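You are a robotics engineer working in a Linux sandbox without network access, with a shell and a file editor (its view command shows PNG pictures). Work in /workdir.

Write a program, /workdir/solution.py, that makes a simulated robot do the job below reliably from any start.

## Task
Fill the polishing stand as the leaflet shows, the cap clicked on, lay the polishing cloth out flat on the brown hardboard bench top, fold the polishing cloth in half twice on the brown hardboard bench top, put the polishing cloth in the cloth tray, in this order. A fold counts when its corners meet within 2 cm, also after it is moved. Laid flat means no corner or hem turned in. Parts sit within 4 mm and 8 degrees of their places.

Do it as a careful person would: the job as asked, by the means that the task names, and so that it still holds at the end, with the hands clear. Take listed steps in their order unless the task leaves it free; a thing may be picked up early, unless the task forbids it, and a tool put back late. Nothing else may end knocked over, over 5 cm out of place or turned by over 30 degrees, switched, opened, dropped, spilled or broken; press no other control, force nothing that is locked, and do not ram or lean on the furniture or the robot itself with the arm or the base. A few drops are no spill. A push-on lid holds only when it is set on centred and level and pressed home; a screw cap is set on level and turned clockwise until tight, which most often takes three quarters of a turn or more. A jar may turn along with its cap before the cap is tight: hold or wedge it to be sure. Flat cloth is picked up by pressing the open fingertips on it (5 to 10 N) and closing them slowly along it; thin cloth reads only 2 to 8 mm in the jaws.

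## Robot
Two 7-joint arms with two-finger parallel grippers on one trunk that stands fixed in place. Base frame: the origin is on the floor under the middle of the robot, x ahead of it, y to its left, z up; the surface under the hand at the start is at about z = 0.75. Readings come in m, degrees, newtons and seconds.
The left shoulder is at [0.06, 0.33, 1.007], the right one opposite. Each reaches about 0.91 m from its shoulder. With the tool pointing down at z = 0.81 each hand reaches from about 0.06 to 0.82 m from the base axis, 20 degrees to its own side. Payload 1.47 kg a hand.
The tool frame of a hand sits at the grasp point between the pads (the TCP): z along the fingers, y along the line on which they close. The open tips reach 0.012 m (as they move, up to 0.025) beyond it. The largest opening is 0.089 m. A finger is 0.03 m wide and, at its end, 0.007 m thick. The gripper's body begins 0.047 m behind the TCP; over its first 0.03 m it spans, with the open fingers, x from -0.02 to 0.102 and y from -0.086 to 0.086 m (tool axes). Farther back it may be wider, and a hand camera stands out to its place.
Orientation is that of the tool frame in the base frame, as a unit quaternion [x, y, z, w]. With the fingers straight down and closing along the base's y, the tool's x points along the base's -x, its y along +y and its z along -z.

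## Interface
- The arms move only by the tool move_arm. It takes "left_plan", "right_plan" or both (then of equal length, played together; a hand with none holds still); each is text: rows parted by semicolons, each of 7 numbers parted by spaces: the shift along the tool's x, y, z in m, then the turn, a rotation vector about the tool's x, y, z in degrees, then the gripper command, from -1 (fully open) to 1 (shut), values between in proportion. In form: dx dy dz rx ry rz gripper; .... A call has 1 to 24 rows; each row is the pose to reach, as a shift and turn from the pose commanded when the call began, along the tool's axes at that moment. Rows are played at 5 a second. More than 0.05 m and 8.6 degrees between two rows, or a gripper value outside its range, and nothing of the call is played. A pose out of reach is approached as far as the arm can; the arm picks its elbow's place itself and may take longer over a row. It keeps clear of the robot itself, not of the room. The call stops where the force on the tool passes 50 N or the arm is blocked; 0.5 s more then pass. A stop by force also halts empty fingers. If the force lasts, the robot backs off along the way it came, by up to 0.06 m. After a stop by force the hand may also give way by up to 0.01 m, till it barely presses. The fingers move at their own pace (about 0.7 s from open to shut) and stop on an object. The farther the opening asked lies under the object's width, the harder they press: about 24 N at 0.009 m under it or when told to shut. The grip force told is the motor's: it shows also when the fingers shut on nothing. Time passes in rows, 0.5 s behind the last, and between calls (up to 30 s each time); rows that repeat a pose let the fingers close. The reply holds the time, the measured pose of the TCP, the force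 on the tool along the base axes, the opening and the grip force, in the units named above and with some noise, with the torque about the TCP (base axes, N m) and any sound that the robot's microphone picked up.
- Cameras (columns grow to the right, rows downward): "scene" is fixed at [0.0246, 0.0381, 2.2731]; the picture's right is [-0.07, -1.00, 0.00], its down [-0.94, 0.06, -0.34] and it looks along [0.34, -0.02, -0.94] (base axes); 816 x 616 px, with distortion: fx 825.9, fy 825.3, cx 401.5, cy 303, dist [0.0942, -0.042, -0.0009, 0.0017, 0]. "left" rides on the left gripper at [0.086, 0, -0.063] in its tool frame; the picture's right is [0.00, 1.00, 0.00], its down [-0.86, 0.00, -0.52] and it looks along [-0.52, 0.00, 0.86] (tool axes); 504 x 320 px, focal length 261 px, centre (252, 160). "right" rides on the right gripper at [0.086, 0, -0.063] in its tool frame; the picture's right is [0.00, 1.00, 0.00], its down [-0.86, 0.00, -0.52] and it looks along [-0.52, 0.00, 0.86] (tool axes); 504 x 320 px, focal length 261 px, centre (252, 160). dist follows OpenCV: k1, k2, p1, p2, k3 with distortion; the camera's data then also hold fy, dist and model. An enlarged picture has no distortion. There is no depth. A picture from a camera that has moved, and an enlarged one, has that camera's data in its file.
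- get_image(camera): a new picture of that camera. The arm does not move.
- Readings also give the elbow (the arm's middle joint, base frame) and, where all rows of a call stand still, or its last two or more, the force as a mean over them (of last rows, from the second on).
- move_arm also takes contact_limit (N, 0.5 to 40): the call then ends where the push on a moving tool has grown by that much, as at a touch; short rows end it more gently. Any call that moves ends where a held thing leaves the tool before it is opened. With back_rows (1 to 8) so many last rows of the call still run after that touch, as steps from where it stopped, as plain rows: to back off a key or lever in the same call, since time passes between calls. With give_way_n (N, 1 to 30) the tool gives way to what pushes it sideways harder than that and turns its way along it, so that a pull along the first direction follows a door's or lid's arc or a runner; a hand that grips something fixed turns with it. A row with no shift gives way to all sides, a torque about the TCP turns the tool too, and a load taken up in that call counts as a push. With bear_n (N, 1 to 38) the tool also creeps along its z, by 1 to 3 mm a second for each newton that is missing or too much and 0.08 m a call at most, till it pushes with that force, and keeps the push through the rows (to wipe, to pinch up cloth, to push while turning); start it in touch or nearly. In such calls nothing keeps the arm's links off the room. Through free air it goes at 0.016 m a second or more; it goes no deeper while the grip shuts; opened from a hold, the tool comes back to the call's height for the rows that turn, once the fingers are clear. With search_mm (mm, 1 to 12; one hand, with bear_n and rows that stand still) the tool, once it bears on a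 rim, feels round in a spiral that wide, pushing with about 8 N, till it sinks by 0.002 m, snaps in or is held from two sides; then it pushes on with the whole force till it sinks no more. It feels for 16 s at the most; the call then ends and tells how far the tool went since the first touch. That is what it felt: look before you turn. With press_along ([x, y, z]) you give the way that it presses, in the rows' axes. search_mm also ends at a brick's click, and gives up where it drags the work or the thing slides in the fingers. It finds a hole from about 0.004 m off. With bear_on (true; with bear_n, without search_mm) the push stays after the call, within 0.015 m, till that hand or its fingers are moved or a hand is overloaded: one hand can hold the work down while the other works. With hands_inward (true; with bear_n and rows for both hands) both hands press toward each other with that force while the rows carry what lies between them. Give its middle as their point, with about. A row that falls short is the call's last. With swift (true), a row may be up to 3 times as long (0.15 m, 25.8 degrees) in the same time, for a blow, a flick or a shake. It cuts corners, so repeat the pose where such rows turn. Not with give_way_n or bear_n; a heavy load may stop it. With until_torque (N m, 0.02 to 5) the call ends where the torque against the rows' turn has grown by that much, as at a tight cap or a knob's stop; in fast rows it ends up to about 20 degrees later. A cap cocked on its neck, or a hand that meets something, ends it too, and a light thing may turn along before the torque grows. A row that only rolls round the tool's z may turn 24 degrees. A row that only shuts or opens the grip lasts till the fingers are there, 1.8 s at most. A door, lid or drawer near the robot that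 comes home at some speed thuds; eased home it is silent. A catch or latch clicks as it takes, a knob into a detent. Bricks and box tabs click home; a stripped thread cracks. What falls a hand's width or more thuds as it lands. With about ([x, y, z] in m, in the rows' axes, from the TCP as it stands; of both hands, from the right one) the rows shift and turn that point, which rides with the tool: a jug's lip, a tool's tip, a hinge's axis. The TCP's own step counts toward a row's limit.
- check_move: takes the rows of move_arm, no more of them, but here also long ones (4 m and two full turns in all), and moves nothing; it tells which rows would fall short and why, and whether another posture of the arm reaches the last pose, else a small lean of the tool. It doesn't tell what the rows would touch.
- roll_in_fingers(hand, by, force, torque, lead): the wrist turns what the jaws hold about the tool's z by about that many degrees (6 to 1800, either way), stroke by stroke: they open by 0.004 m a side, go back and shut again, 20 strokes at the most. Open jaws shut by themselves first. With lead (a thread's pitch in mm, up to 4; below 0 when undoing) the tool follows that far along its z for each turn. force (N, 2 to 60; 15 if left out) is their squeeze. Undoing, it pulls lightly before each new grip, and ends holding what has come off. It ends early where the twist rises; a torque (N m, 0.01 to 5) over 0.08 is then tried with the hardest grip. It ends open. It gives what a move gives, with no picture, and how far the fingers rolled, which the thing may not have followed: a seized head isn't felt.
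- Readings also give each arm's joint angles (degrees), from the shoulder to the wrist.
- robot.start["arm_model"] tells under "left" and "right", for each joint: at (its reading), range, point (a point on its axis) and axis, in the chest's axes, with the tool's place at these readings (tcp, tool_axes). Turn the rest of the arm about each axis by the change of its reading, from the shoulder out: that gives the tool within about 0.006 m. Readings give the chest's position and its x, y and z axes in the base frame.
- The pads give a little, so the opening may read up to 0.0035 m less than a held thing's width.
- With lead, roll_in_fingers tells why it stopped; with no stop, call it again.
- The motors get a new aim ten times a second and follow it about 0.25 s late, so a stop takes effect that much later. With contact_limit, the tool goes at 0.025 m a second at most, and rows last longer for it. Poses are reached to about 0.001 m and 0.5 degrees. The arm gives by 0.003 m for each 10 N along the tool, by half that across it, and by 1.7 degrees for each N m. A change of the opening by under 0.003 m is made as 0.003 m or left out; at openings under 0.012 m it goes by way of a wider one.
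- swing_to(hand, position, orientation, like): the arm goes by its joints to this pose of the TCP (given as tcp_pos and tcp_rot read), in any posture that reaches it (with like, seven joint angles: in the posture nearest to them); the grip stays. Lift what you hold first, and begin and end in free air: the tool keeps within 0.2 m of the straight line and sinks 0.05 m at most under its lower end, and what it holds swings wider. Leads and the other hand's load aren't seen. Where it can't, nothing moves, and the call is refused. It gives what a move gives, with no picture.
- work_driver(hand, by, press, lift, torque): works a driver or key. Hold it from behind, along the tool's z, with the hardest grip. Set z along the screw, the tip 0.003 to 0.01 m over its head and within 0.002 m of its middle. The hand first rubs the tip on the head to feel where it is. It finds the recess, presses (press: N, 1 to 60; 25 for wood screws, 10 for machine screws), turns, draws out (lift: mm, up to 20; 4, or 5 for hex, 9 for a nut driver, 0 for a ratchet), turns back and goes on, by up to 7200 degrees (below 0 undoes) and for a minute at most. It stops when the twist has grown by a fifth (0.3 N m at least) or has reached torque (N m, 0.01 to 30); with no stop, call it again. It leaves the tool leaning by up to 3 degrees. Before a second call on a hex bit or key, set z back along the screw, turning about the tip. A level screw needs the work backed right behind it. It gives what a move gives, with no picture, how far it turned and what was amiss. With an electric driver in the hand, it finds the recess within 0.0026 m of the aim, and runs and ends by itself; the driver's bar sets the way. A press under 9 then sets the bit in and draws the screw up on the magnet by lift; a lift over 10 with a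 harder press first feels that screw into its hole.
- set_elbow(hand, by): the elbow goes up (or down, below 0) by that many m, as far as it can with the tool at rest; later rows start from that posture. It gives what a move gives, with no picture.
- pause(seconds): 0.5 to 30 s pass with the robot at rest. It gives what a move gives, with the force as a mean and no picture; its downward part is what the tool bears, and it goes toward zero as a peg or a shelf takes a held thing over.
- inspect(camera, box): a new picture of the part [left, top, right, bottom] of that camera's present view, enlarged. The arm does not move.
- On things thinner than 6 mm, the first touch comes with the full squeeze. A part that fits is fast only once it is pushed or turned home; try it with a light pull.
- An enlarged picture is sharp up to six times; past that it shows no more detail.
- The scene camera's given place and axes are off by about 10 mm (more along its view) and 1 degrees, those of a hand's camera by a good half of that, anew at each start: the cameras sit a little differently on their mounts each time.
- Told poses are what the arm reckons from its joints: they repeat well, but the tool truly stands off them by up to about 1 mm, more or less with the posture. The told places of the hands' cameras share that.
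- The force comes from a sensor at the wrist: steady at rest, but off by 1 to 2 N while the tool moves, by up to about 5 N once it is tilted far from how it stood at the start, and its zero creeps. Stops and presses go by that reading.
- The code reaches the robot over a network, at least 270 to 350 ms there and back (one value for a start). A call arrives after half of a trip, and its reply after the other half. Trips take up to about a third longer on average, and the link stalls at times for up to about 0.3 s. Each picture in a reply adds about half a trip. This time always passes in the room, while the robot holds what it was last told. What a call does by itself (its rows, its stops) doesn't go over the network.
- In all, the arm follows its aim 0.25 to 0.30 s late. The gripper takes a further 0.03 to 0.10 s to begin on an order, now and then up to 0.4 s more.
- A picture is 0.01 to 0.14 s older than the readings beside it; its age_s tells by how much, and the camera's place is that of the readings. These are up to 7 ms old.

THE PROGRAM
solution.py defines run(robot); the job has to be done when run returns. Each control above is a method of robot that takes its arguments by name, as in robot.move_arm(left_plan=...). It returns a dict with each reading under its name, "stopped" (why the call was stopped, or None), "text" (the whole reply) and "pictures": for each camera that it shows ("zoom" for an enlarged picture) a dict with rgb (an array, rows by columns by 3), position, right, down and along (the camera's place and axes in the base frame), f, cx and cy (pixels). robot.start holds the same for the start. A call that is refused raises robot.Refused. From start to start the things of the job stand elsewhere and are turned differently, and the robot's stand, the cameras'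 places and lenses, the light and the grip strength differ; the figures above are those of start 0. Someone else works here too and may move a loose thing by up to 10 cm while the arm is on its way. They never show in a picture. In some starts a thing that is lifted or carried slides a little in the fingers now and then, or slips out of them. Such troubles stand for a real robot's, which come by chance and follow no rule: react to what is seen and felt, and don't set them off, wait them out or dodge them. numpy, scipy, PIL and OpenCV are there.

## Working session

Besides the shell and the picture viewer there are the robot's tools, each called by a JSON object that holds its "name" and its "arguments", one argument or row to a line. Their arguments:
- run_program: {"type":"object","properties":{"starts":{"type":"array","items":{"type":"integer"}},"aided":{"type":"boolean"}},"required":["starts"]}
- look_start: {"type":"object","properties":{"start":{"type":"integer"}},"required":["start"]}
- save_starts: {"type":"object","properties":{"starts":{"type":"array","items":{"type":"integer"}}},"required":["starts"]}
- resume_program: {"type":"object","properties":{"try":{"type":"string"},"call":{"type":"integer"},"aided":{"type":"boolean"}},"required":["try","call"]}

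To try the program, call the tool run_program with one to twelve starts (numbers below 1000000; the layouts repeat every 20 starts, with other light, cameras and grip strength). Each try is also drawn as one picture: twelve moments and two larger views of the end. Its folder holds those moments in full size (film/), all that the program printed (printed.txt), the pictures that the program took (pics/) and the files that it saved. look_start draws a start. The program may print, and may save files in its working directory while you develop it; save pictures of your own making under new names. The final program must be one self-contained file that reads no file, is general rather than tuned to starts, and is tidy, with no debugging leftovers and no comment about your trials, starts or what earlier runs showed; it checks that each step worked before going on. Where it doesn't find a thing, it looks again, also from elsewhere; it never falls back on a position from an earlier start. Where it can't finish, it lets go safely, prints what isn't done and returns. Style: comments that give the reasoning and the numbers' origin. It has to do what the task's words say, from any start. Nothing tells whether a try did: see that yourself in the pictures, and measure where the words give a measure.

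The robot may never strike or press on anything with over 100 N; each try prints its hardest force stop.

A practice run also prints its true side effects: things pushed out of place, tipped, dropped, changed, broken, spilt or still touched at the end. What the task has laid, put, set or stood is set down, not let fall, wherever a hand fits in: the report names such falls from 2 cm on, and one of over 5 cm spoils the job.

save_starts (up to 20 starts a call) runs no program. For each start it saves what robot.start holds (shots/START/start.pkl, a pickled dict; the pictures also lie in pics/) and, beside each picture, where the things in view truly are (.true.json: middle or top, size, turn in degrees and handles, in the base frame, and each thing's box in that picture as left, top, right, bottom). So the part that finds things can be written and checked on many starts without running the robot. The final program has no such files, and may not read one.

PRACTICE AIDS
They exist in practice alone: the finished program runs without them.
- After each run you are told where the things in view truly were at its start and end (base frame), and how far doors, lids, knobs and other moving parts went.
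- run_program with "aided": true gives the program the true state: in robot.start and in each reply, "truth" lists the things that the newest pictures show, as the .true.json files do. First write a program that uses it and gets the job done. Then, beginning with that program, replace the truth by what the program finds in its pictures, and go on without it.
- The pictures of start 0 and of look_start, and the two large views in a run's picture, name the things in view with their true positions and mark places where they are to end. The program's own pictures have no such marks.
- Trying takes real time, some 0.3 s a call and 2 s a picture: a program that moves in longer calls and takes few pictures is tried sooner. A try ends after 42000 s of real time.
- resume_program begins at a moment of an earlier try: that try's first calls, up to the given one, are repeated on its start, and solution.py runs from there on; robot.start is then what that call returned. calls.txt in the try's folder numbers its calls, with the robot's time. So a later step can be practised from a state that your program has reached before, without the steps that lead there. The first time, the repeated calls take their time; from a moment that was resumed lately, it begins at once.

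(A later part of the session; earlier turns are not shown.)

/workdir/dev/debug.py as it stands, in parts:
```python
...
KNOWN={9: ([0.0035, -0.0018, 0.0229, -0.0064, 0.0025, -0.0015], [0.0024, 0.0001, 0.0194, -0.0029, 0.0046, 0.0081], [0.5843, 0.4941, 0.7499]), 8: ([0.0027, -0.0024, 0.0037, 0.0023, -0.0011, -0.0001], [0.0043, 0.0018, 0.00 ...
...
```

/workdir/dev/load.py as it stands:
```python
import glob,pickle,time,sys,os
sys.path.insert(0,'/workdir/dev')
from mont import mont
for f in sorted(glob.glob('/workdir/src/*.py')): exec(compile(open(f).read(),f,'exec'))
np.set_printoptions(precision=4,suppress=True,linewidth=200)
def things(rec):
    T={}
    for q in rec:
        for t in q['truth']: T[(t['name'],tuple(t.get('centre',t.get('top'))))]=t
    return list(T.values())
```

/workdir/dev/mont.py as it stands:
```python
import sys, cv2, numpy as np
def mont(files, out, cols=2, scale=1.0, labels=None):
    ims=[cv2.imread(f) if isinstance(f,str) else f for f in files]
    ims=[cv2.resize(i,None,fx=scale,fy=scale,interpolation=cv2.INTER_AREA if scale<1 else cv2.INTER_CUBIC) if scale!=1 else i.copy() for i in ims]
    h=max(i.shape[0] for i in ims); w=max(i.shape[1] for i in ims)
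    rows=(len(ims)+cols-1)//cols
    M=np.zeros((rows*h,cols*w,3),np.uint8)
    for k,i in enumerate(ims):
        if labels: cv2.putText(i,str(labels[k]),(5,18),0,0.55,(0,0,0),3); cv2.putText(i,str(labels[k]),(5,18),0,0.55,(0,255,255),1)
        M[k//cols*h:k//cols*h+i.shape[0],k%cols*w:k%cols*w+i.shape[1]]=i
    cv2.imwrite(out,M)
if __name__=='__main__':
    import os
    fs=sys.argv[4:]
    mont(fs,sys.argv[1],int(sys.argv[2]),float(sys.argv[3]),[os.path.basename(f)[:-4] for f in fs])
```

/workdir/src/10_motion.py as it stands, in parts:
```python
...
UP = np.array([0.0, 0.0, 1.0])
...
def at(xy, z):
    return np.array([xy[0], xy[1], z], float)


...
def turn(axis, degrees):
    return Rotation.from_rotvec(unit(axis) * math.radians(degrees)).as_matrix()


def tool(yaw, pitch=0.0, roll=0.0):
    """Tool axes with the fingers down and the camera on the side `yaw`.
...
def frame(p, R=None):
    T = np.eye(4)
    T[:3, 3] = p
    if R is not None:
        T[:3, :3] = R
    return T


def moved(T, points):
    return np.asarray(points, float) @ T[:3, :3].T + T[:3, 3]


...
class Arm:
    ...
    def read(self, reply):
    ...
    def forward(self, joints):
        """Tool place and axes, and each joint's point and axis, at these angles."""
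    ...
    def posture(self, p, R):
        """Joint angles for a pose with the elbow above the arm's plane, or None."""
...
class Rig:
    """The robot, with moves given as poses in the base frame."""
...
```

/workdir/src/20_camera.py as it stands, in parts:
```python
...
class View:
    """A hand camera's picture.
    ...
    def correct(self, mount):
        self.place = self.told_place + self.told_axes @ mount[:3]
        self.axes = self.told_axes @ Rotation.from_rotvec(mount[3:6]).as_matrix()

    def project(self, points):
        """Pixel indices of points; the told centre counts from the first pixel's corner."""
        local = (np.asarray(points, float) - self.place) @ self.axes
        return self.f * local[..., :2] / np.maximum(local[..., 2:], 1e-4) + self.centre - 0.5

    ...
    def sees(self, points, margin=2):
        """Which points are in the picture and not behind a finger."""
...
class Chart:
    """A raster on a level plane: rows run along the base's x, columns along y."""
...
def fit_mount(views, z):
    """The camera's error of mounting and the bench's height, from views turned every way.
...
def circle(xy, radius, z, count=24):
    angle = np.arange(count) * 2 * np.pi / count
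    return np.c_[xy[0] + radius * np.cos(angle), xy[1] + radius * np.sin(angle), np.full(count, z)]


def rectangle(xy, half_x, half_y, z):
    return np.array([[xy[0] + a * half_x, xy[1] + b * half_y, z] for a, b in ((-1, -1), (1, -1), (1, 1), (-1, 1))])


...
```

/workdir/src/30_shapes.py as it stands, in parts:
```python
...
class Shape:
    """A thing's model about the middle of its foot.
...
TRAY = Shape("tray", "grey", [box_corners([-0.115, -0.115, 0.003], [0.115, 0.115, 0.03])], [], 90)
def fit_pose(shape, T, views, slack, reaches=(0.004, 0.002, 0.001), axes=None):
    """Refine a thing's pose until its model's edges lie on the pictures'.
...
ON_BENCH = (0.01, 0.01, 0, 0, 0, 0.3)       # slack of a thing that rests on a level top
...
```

View /workdir/v/room.png

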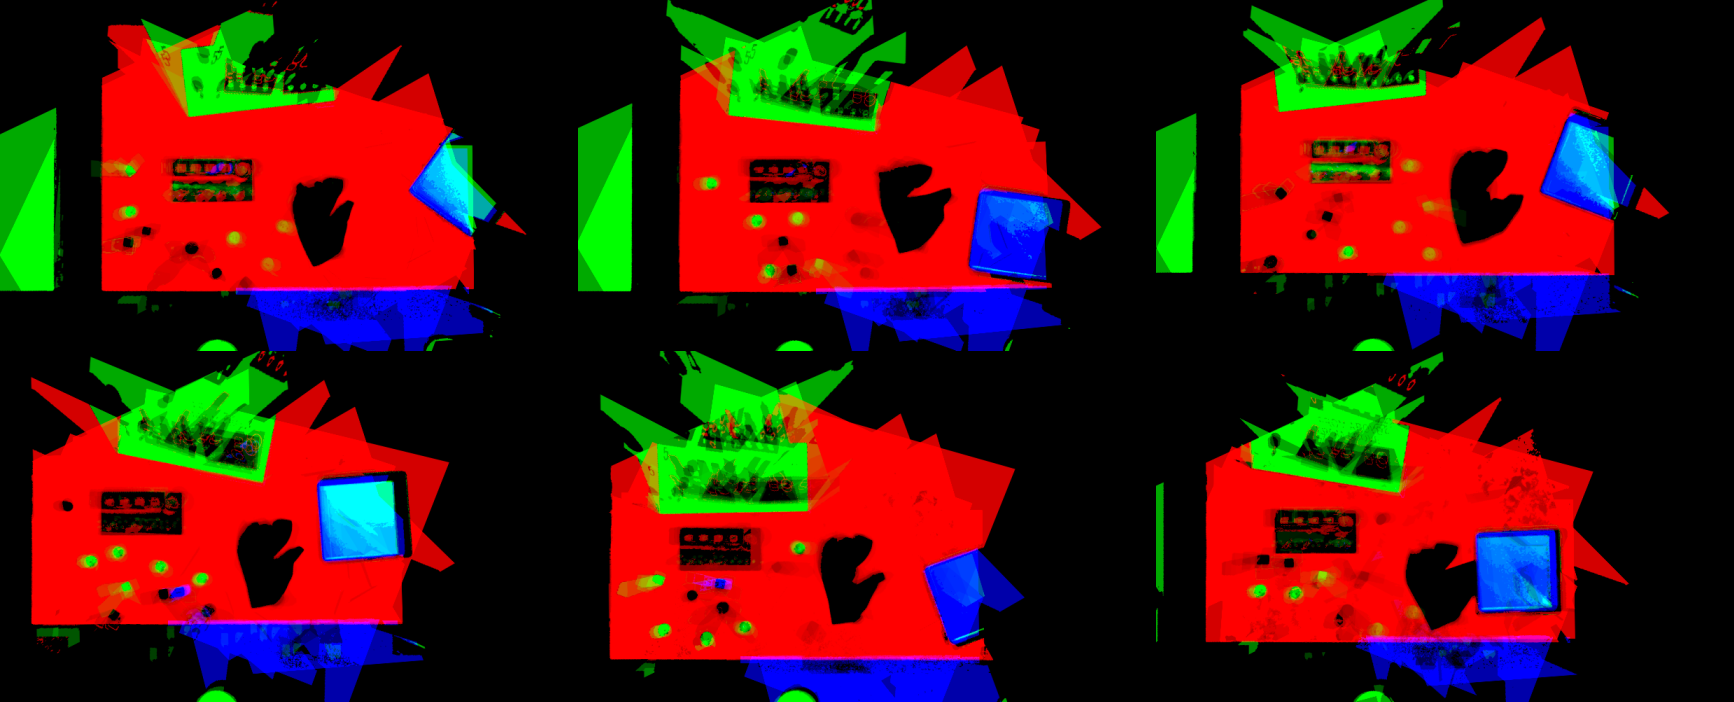

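```bash
cd /workdir; cat > /tmp/t.py <<'E'
exec(open('/workdir/dev/load.py').read())
s=pickle.load(open('shots/0/start.pkl','rb'))
class Rb: start=s
rig=Rig(Rb)
for a in rig.arms:
    t=time.time(); q=a.posture(np.array([0.55,np.sign(a.shoulder[1])*0.33,0.775]),tool(0)); print(time.time()-t,q)
    p,R,P,A=a.forward(q); print(np.c_[P,A]); print(a.limits.T)
for d in np.arange(0.12,0.3,0.02): print(round(d,2),rig.left.posture(np.array([0.06+d,0.33,0.775]),tool(0)))
E
python3 /tmp/t.py; grep -h SHORT runs/010_start*/log.txt | cut -c1-120 | head -20; grep -h -i "fell short\|falls short\|out of reach\|itself" runs/010_start*/calls.txt runs/009*/log.txt | head; sed -n 1,40p runs/010_start6/printed.txt | cut -c1-250
```

```text
0.003258228302001953 [ -0.0144  21.5403   0.     123.9805  -0.0096  34.4771  -0.004 ]
[[ 0.0598  0.3299  1.007   0.      0.     -1.    ]
 [ 0.0598  0.3299  1.007  -0.0002  1.      0.    ]
 [ 0.1674  0.3299  1.2795 -0.3672 -0.     -0.9301]
 [ 0.2162  0.33    1.2602 -0.0001  1.     -0.    ]
 [ 0.474   0.33    1.0217 -0.566  -0.0001  0.8244]
 [ 0.474   0.33    1.0217 -0.      1.      0.0001]
 [ 0.55    0.33    0.9248 -0.     -0.      1.    ]]
[[-175. -116. -175.   -3. -175.  -95. -175.]
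 [ 175.  118.  175.  181.  175.  178.  175.]]
0.002329587936401367 [  0.0116  21.538    0.     123.9746   0.0004  34.4834   0.0108]
[[ 0.0598 -0.3301  1.007   0.      0.      1.    ]
 [ 0.0598 -0.3301  1.007  -0.0001  1.      0.    ]
 [ 0.1674 -0.3301  1.2795  0.3672  0.0001  0.9301]
 [ 0.2162 -0.3301  1.2602 -0.0001  1.     -0.    ]
 [ 0.474  -0.33    1.0218  0.5662  0.     -0.8242]
 [ 0.474  -0.33    1.0218 -0.0001  1.      0.    ]
 [ 0.55   -0.33    0.9248  0.     -0.     -1.    ]]
[[-175. -116. -175.   -3. -175.  -95. -175.]
 [ 175.  118.  175.  181.  175.  178.  175.]]
0.12 None
0.14 None
0.16 None
0.18 None
0.2 None
0.22 None
0.24 [ -0.0225 -19.6272   0.     175.0396  -0.0049  24.5849  -0.0149]
0.26 [ -0.0217 -14.9926   0.     171.1913  -0.0061  23.7995  -0.0129]
0.28 [ -0.0209 -10.8875   0.     167.3356  -0.0071  23.5502  -0.0111]
   SHORT clock: 137.7 | left_tcp_pos: [0.329, 0.0363, 0.8921] | left_tcp_rot: [0.934, -0.356, 0.012, 0.004] | left_wrist
   SHORT clock: 71.1 | left_tcp_pos: [0.4282, 0.0312, 0.7911] | left_tcp_rot: [0.693, 0.721, 0.001, 0.0] | left_wrist_fo
   SHORT clock: 25.7 | left_tcp_pos: [0.4185, 0.4398, 0.8231] | left_tcp_rot: [0.998, 0.054, 0.01, -0.014] | left_wrist_
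   SHORT clock: 108.6 | left_tcp_pos: [0.2604, 0.3695, 0.7811] | left_tcp_rot: [0.705, 0.709, -0.001, 0.001] | left_wris
   SHORT clock: 150.7 | left_tcp_pos: [0.231, 0.3255, 0.7788] | left_tcp_rot: [0.706, 0.708, -0.018, -0.017] | left_wris
   SHORT clock: 187.8 | left_tcp_pos: [0.2229, 0.3603, 0.7794] | left_tcp_rot: [0.706, 0.707, -0.019, -0.017] | left_wri
  travel right fell short
  travel right fell short
  travel right fell short
```

```bash
cd /workdir; ls runs/010_start6/film; grep -n "" runs/010_start6/calls.txt | sed -n '90,112p'; cat > /tmp/t2.py <<'E'
exec(open('/workdir/dev/load.py').read())
def log(*a): pass
# tray size from data
D=[]
for n in (1,4,6,9,5,10):
    rec=pickle.load(open('runs/009_start%d/rec.pkl'%n,'rb'))
    Rq=[q for q in rec if q['arm']=='right'][:6]; mR=rec[-1]['mount']
    W=[View(q['pic'],mR,q['w'],q['bench']) for q in Rq]
    tr=[t for t in things(Rq) if t['name']=='cloth tray'][-1]
    T=frame(at(tr['centre'],0.75),turn(UP,tr['yaw']))
    for v in W:
        if v.sees(moved(T,TRAY.points)).sum()>=7:
            im=cv2.resize(v.rgb[...,::-1],None,fx=3,fy=3,interpolation=cv2.INTER_CUBIC)
            for u in v.project(moved(T,TRAY.points)): cv2.circle(im,tuple(((u+0.5)*3).astype(int).tolist()),3,(0,255,0),-1)
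            c=((v.project(T[:3,3])+0.5)*3).astype(int); im=cv2.copyMakeBorder(im,400,400,400,400,0)[c[1]+50:c[1]+750,c[0]+50:c[0]+750]
            D.append(im); break
mont(D[:4],'v/tray.png',2,0.9)
E
python3 /tmp/t2.py
```

```text
00_0s.png
01_19s.png
02_40s.png
03_69s.png
04_91s.png
05_110s.png
06_135s.png
07_160s.png
08_192s.png
09_244s.png
10_295s.png
11_347s.png
90:90 193.3 s get_image
91:91 193.9 s get_image
92:92 197.5 s move_arm
93:93 199.7 s move_arm
94:94 201.8 s move_arm
95:95 202.2 s inspect
96:96 210.5 s move_arm
97:97 210.8 s inspect
98:98 214.3 s move_arm
99:99 215.6 s move_arm
100:100 216.0 s get_image
101:101 220.7 s move_arm
102:102 221.0 s inspect
103:103 222.9 s move_arm
104:104 223.3 s inspect
105:105 225.3 s move_arm
106:106 228.4 s move_arm
107:107 228.8 s get_image
108:108 229.3 s get_image
109:109 235.3 s move_arm
110:110 237.4 s move_arm
111:111 239.5 s move_arm
112:112 239.9 s inspect
```

View /workdir/v/tray.png

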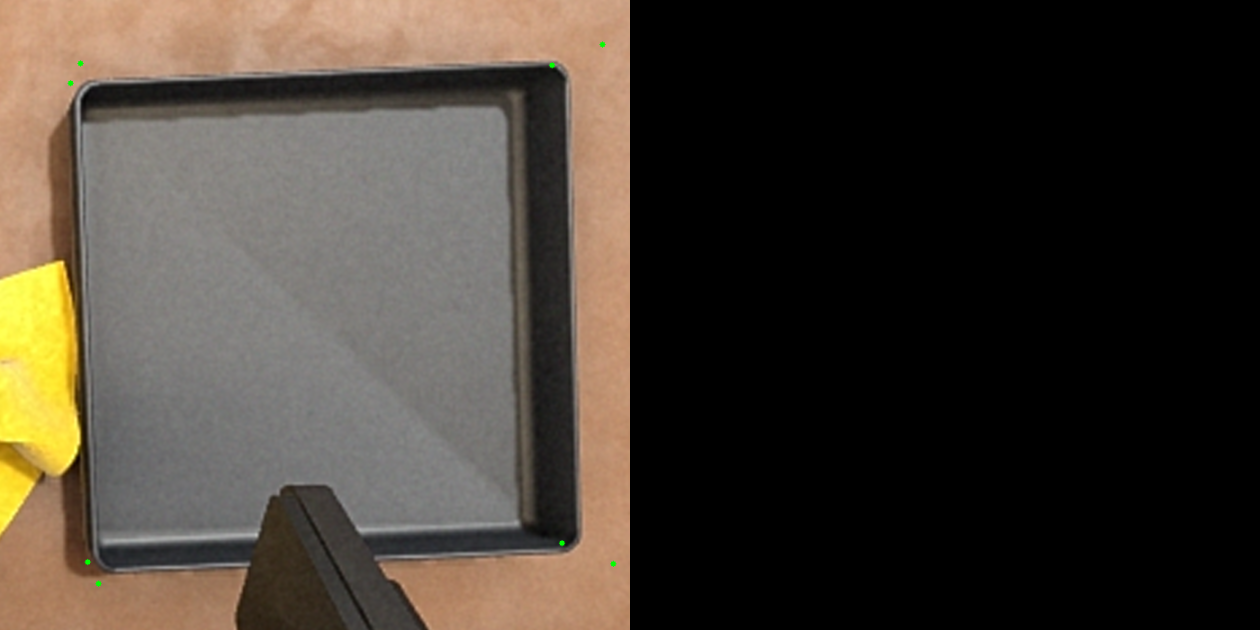

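```bash
cd /workdir; cat > /tmp/t2.py <<'E'
exec(open('/workdir/dev/load.py').read())
import re as _re
exec([l for l in open('/workdir/dev/debug.py') if l.startswith('KNOWN')][0])
def log(*a): pass
ch=Chart([0.1,-0.7],[1.1,0.95],0.002)
for n in (0,1,4,6,9,5,10,12):
    rec=pickle.load(open('runs/009_start%d/rec.pkl'%n,'rb'))
    Rq=[q for q in rec if q['arm']=='right'][:6]
    W=[View(q['pic'],np.zeros(6),q['w'],q['bench']) for q in Rq]
    m,z,ok=fit_mount(W,0.75)
    for v in W: v.correct(m)
    tr=[t for t in things(Rq) if t['name']=='cloth tray'][-1]
    T=frame(at(tr['centre'],0.75),turn(UP,tr['yaw'])); out=[]
    for h in (0.108,0.110,0.112,0.114,0.116):
        S=Shape('tray','grey',[np.concatenate([circle(xy,0.008,zz,8) for xy in rectangle([0,0],h-0.008,h-0.008,0) for zz in (0.002,0.03)])],[],90)
        T2,r=fit_pose(S,T,W,ON_BENCH,(0.003,0.002,0.001)); out.append('%.2f(%.0f,%.0f)'%(r,*(T2-T)[:2,3]*1000))
    print(n,m[:3],'z %.4f'%z,ok,np.array(KNOWN[n][1][:3]),rec[-1]['arm'],out)
E
python3 /tmp/t2.py
```

```text
0 [-0.0037  0.0015  0.0036] z 0.7506 343 [-0.0038  0.0015  0.0036] right ['0.39(-0,3)', '0.37(0,0)', '0.77(-3,1)', '0.87(0,2)', '0.88(1,-0)']
1 [ 0.0013 -0.0053  0.0081] z 0.7505 395 [ 0.0012 -0.0053  0.0081] right ['0.29(1,1)', '0.31(1,2)', '0.44(3,2)', '0.57(2,1)', '0.57(-0,-0)']
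4 [-0.0036 -0.0016 -0.002 ] z 0.7500 305 [-0.0035 -0.0016 -0.002 ] right ['0.39(-0,1)', '0.48(-2,-1)', '0.78(1,2)', '0.74(2,-0)', '0.70(3,-3)']
6 [-0.0006 -0.0073  0.0114] z 0.7501 338 [-0.0006 -0.0074  0.0115] right ['0.49(1,2)', '0.58(-0,0)', '0.35(1,-1)', '0.52(1,2)', '0.49(3,0)']
9 [0.0023 0.0001 0.0201] z 0.7502 119 [0.0024 0.0001 0.0194] right ['0.44(-2,2)', '0.30(2,0)', '0.33(2,1)', '0.29(2,-1)', '0.23(-1,-0)']
5 [-0.004   0.0005  0.0049] z 0.7511 164 [-0.0042  0.0005  0.0047] right ['0.47(-1,-1)', '0.62(2,-2)', '0.53(-1,2)', '0.46(-2,-1)', '0.50(-3,-3)']
10 [-0.0009  0.0022  0.0077] z 0.7498 450 [-0.0009  0.0022  0.0077] right ['0.36(-0,-1)', '0.36(1,-3)', '0.72(-1,5)', '0.70(-0,3)', '0.79(-1,1)']
12 [-0.0002 -0.001  -0.0016] z 0.7502 465 [-0.0002 -0.001  -0.0016] right ['0.35(2,0)', '0.49(2,-1)', '0.33(0,0)', '0.27(-1,0)', '0.36(-2,3)']
```

```bash
cd /workdir; python3 - <<'E'
import pickle
L=pickle.load(open('dev/layouts.pkl','rb'))
for n,(b,tr,cl) in L.items(): print(n,tr['size'],end='; ')
E
echo; python3 - <<'E'
import pickle,glob
for n in (0,1,2,4,5,6,7,8,9,10,11,12):
    rec=pickle.load(open('/workdir/runs/009_start%d/rec.pkl'%n,'rb'))
    S={}
    for q in rec:
        for t in q['truth']:
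            if 'size' in t: S.setdefault(t['name'],t['size'])
    print(n,rec[0]['pic']['f'],S)
E
```

```text
0 [0.23, 0.23, 0.03]; 1 [0.23, 0.23, 0.03]; 2 [0.23, 0.23, 0.03]; 3 [0.23, 0.23, 0.03]; 4 [0.23, 0.23, 0.03]; 5 [0.23, 0.23, 0.03]; 6 [0.23, 0.23, 0.03]; 7 [0.23, 0.23, 0.03]; 8 [0.23, 0.23, 0.03]; 9 [0.23, 0.23, 0.03]; 10 [0.23, 0.23, 0.03]; 11 [0.23, 0.23, 0.03]; 12 [0.23, 0.23, 0.03]; 13 [0.23, 0.23, 0.03]; 15 [0.23, 0.23, 0.03]; 16 [0.23, 0.23, 0.03]; 18 [0.23, 0.23, 0.03]; 19 [0.23, 0.23, 0.03]; 
0 260.8 {'compound bar': [0.025, 0.025, 0.06], 'felt wheel': [0.034, 0.034, 0.02], 'alloy polish': [0.039, 0.039, 0.091], 'polish cap': [0.024, 0.024, 0.017], 'brown hardboard bench top': [1.28, 0.74], 'polish tray': [0.224, 0.224], 'cloth tray': [0.23, 0.23, 0.03], 'polishing stand': [0.23, 0.12, 0.038], 'leaflet': [0.42, 0.193, 0.265]}
1 260.8 {'compound bar': [0.025, 0.025, 0.06], 'felt wheel': [0.034, 0.034, 0.02], 'alloy polish': [0.039, 0.039, 0.091], 'polish cap': [0.024, 0.024, 0.017], 'brown hardboard bench top': [1.28, 0.74], 'polish tray': [0.224, 0.224], 'cloth tray': [0.23, 0.23, 0.03], 'polishing stand': [0.23, 0.12, 0.038], 'leaflet': [0.42, 0.193, 0.265]}
2 260.8 {'compound bar': [0.025, 0.025, 0.06], 'felt wheel': [0.034, 0.034, 0.02], 'alloy polish': [0.039, 0.039, 0.091], 'polish cap': [0.024, 0.024, 0.017], 'brown hardboard bench top': [1.28, 0.74], 'polish tray': [0.224, 0.224], 'cloth tray': [0.23, 0.23, 0.03], 'polishing stand': [0.23, 0.12, 0.038], 'leaflet': [0.42, 0.193, 0.265]}
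4 260.8 {'compound bar': [0.025, 0.025, 0.06], 'felt wheel': [0.034, 0.034, 0.02], 'alloy polish': [0.039, 0.039, 0.091], 'polish cap': [0.024, 0.024, 0.017], 'brown hardboard bench top': [1.28, 0.74], 'polish tray': [0.224, 0.224], 'cloth tray': [0.23, 0.23, 0.03], 'polishing stand': [0.23, 0.12, 0.038], 'leaflet': [0.42, 0.193, 0.265]}
5 260.8 {'compound bar': [0.025, 0.025, 0.06], 'felt wheel': [0.034, 0.034, 0.02], 'alloy polish': [0.039, 0.039, 0.091], 'polish cap': [0.024, 0.024, 0.017], 'brown hardboard bench top': [1.28, 0.74], 'polish tray': [0.224, 0.224], 'cloth tray': [0.23, 0.23, 0.03], 'polishing stand': [0.23, 0.12, 0.038], 'leaflet': [0.42, 0.193, 0.265]}
6 260.8 {'compound bar': [0.025, 0.025, 0.06], 'felt wheel': [0.034, 0.034, 0.02], 'alloy polish': [0.039, 0.039, 0.091], 'polish cap': [0.024, 0.024, 0.017], 'brown hardboard bench top': [1.28, 0.74], 'polish tray': [0.224, 0.224], 'leaflet': [0.42, 0.193, 0.265], 'cloth tray': [0.23, 0.23, 0.03], 'polishing stand': [0.23, 0.12, 0.038]}
7 260.8 {'compound bar': [0.025, 0.025, 0.06], 'felt wheel': [0.034, 0.034, 0.02], 'alloy polish': [0.039, 0.039, 0.091], 'polish cap': [0.024, 0.024, 0.017], 'brown hardboard bench top': [1.28, 0.74], 'polish tray': [0.224, 0.224], 'cloth tray': [0.23, 0.23, 0.03], 'leaflet': [0.42, 0.193, 0.265], 'polishing stand': [0.23, 0.12, 0.038]}
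8 260.8 {'compound bar': [0.025, 0.025, 0.06], 'felt wheel': [0.034, 0.034, 0.02], 'alloy polish': [0.039, 0.039, 0.091], 'brown hardboard bench top': [1.28, 0.74], 'polish tray': [0.224, 0.224], 'cloth tray': [0.23, 0.23, 0.03], 'polish cap': [0.024, 0.024, 0.017], 'polishing stand': [0.23, 0.12, 0.038], 'leaflet': [0.42, 0.193, 0.265]}
9 260.8 {'compound bar': [0.025, 0.025, 0.06], 'felt wheel': [0.034, 0.034, 0.02], 'alloy polish': [0.039, 0.039, 0.091], 'polish cap': [0.024, 0.024, 0.017], 'brown hardboard bench top': [1.28, 0.74], 'polish tray': [0.224, 0.224], 'cloth tray': [0.23, 0.23, 0.03], 'polishing stand': [0.23, 0.12, 0.038], 'leaflet': [0.42, 0.193, 0.265]}
10 260.8 {'compound bar': [0.025, 0.025, 0.06], 'felt wheel': [0.034, 0.034, 0.02], 'alloy polish': [0.039, 0.039, 0.091], 'polish cap': [0.024, 0.024, 0.017], 'brown hardboard bench top': [1.28, 0.74], 'polish tray': [0.224, 0.224], 'polishing stand': [0.23, 0.12, 0.038], 'leaflet': [0.42, 0.193, 0.265], 'cloth tray': [0.23, 0.23, 0.03]}
11 260.8 {'compound bar': [0.025, 0.025, 0.06], 'felt wheel': [0.034, 0.034, 0.02], 'alloy polish': [0.039, 0.039, 0.091], 'polish cap': [0.024, 0.024, 0.017], 'polish tray': [0.224, 0.224], 'cloth tray': [0.23, 0.23, 0.03], 'polishing stand': [0.23, 0.12, 0.038], 'leaflet': [0.42, 0.193, 0.265], 'brown hardboard bench top': [1.28, 0.74]}
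12 260.8 {'compound bar': [0.025, 0.025, 0.06], 'felt wheel': [0.034, 0.034, 0.02], 'alloy polish': [0.039, 0.039, 0.091], 'polish cap': [0.024, 0.024, 0.017], 'brown hardboard bench top': [1.28, 0.74], 'polish tray': [0.224, 0.224], 'cloth tray': [0.23, 0.23, 0.03], 'polishing stand': [0.23, 0.12, 0.038], 'leaflet': [0.42, 0.193, 0.265]}
```

```bash
cd /workdir; cat > /tmp/t3.py <<'E'
exec(open('/workdir/dev/load.py').read())
exec([l for l in open('/workdir/dev/debug.py') if l.startswith('KNOWN')][0])
def log(*a): pass
ims=[]
for n,arm,k in ((9,'left',3),(9,'left',0),(9,'right',1),(12,'left',3),(12,'left',0),(12,'right',1)):
    rec=pickle.load(open('runs/009_start%d/rec.pkl'%n,'rb'))
    q=[q for q in rec if q['arm']==arm][k]; v=View(q['pic'],np.array(KNOWN[n][arm=='right']),q['w'],q['bench']); v0=View(q['pic'],np.zeros(6))
    im=cv2.resize(v.rgb[...,::-1],None,fx=2,fy=2,interpolation=cv2.INTER_CUBIC)
    for t in q['truth']:
        if 'size' in t and 'centre' in t and t['name']!='leaflet':
            h=np.array(t['size'])/2
            P=rectangle([0,0],h[0],h[1],h[2] if 'stand' not in t['name'] else -h[2]+0.008) if t['name'] in('cloth tray','polishing stand','compound bar') else np.array([[0,0,h[2]]])
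            P=moved(frame(t['centre'],turn(UP,t['yaw'])),P)
            for vv,c in((v,(0,255,0)),(v0,(0,0,255))):
                for u in vv.project(P): cv2.circle(im,tuple(np.clip((u+0.5)*2,-9999,9999).astype(int).tolist()),2,c,-1)
    ims.append(im)
mont(ims,'v/cal.png',2,0.9)
E
python3 /tmp/t3.py
```

```text
(no output)
```

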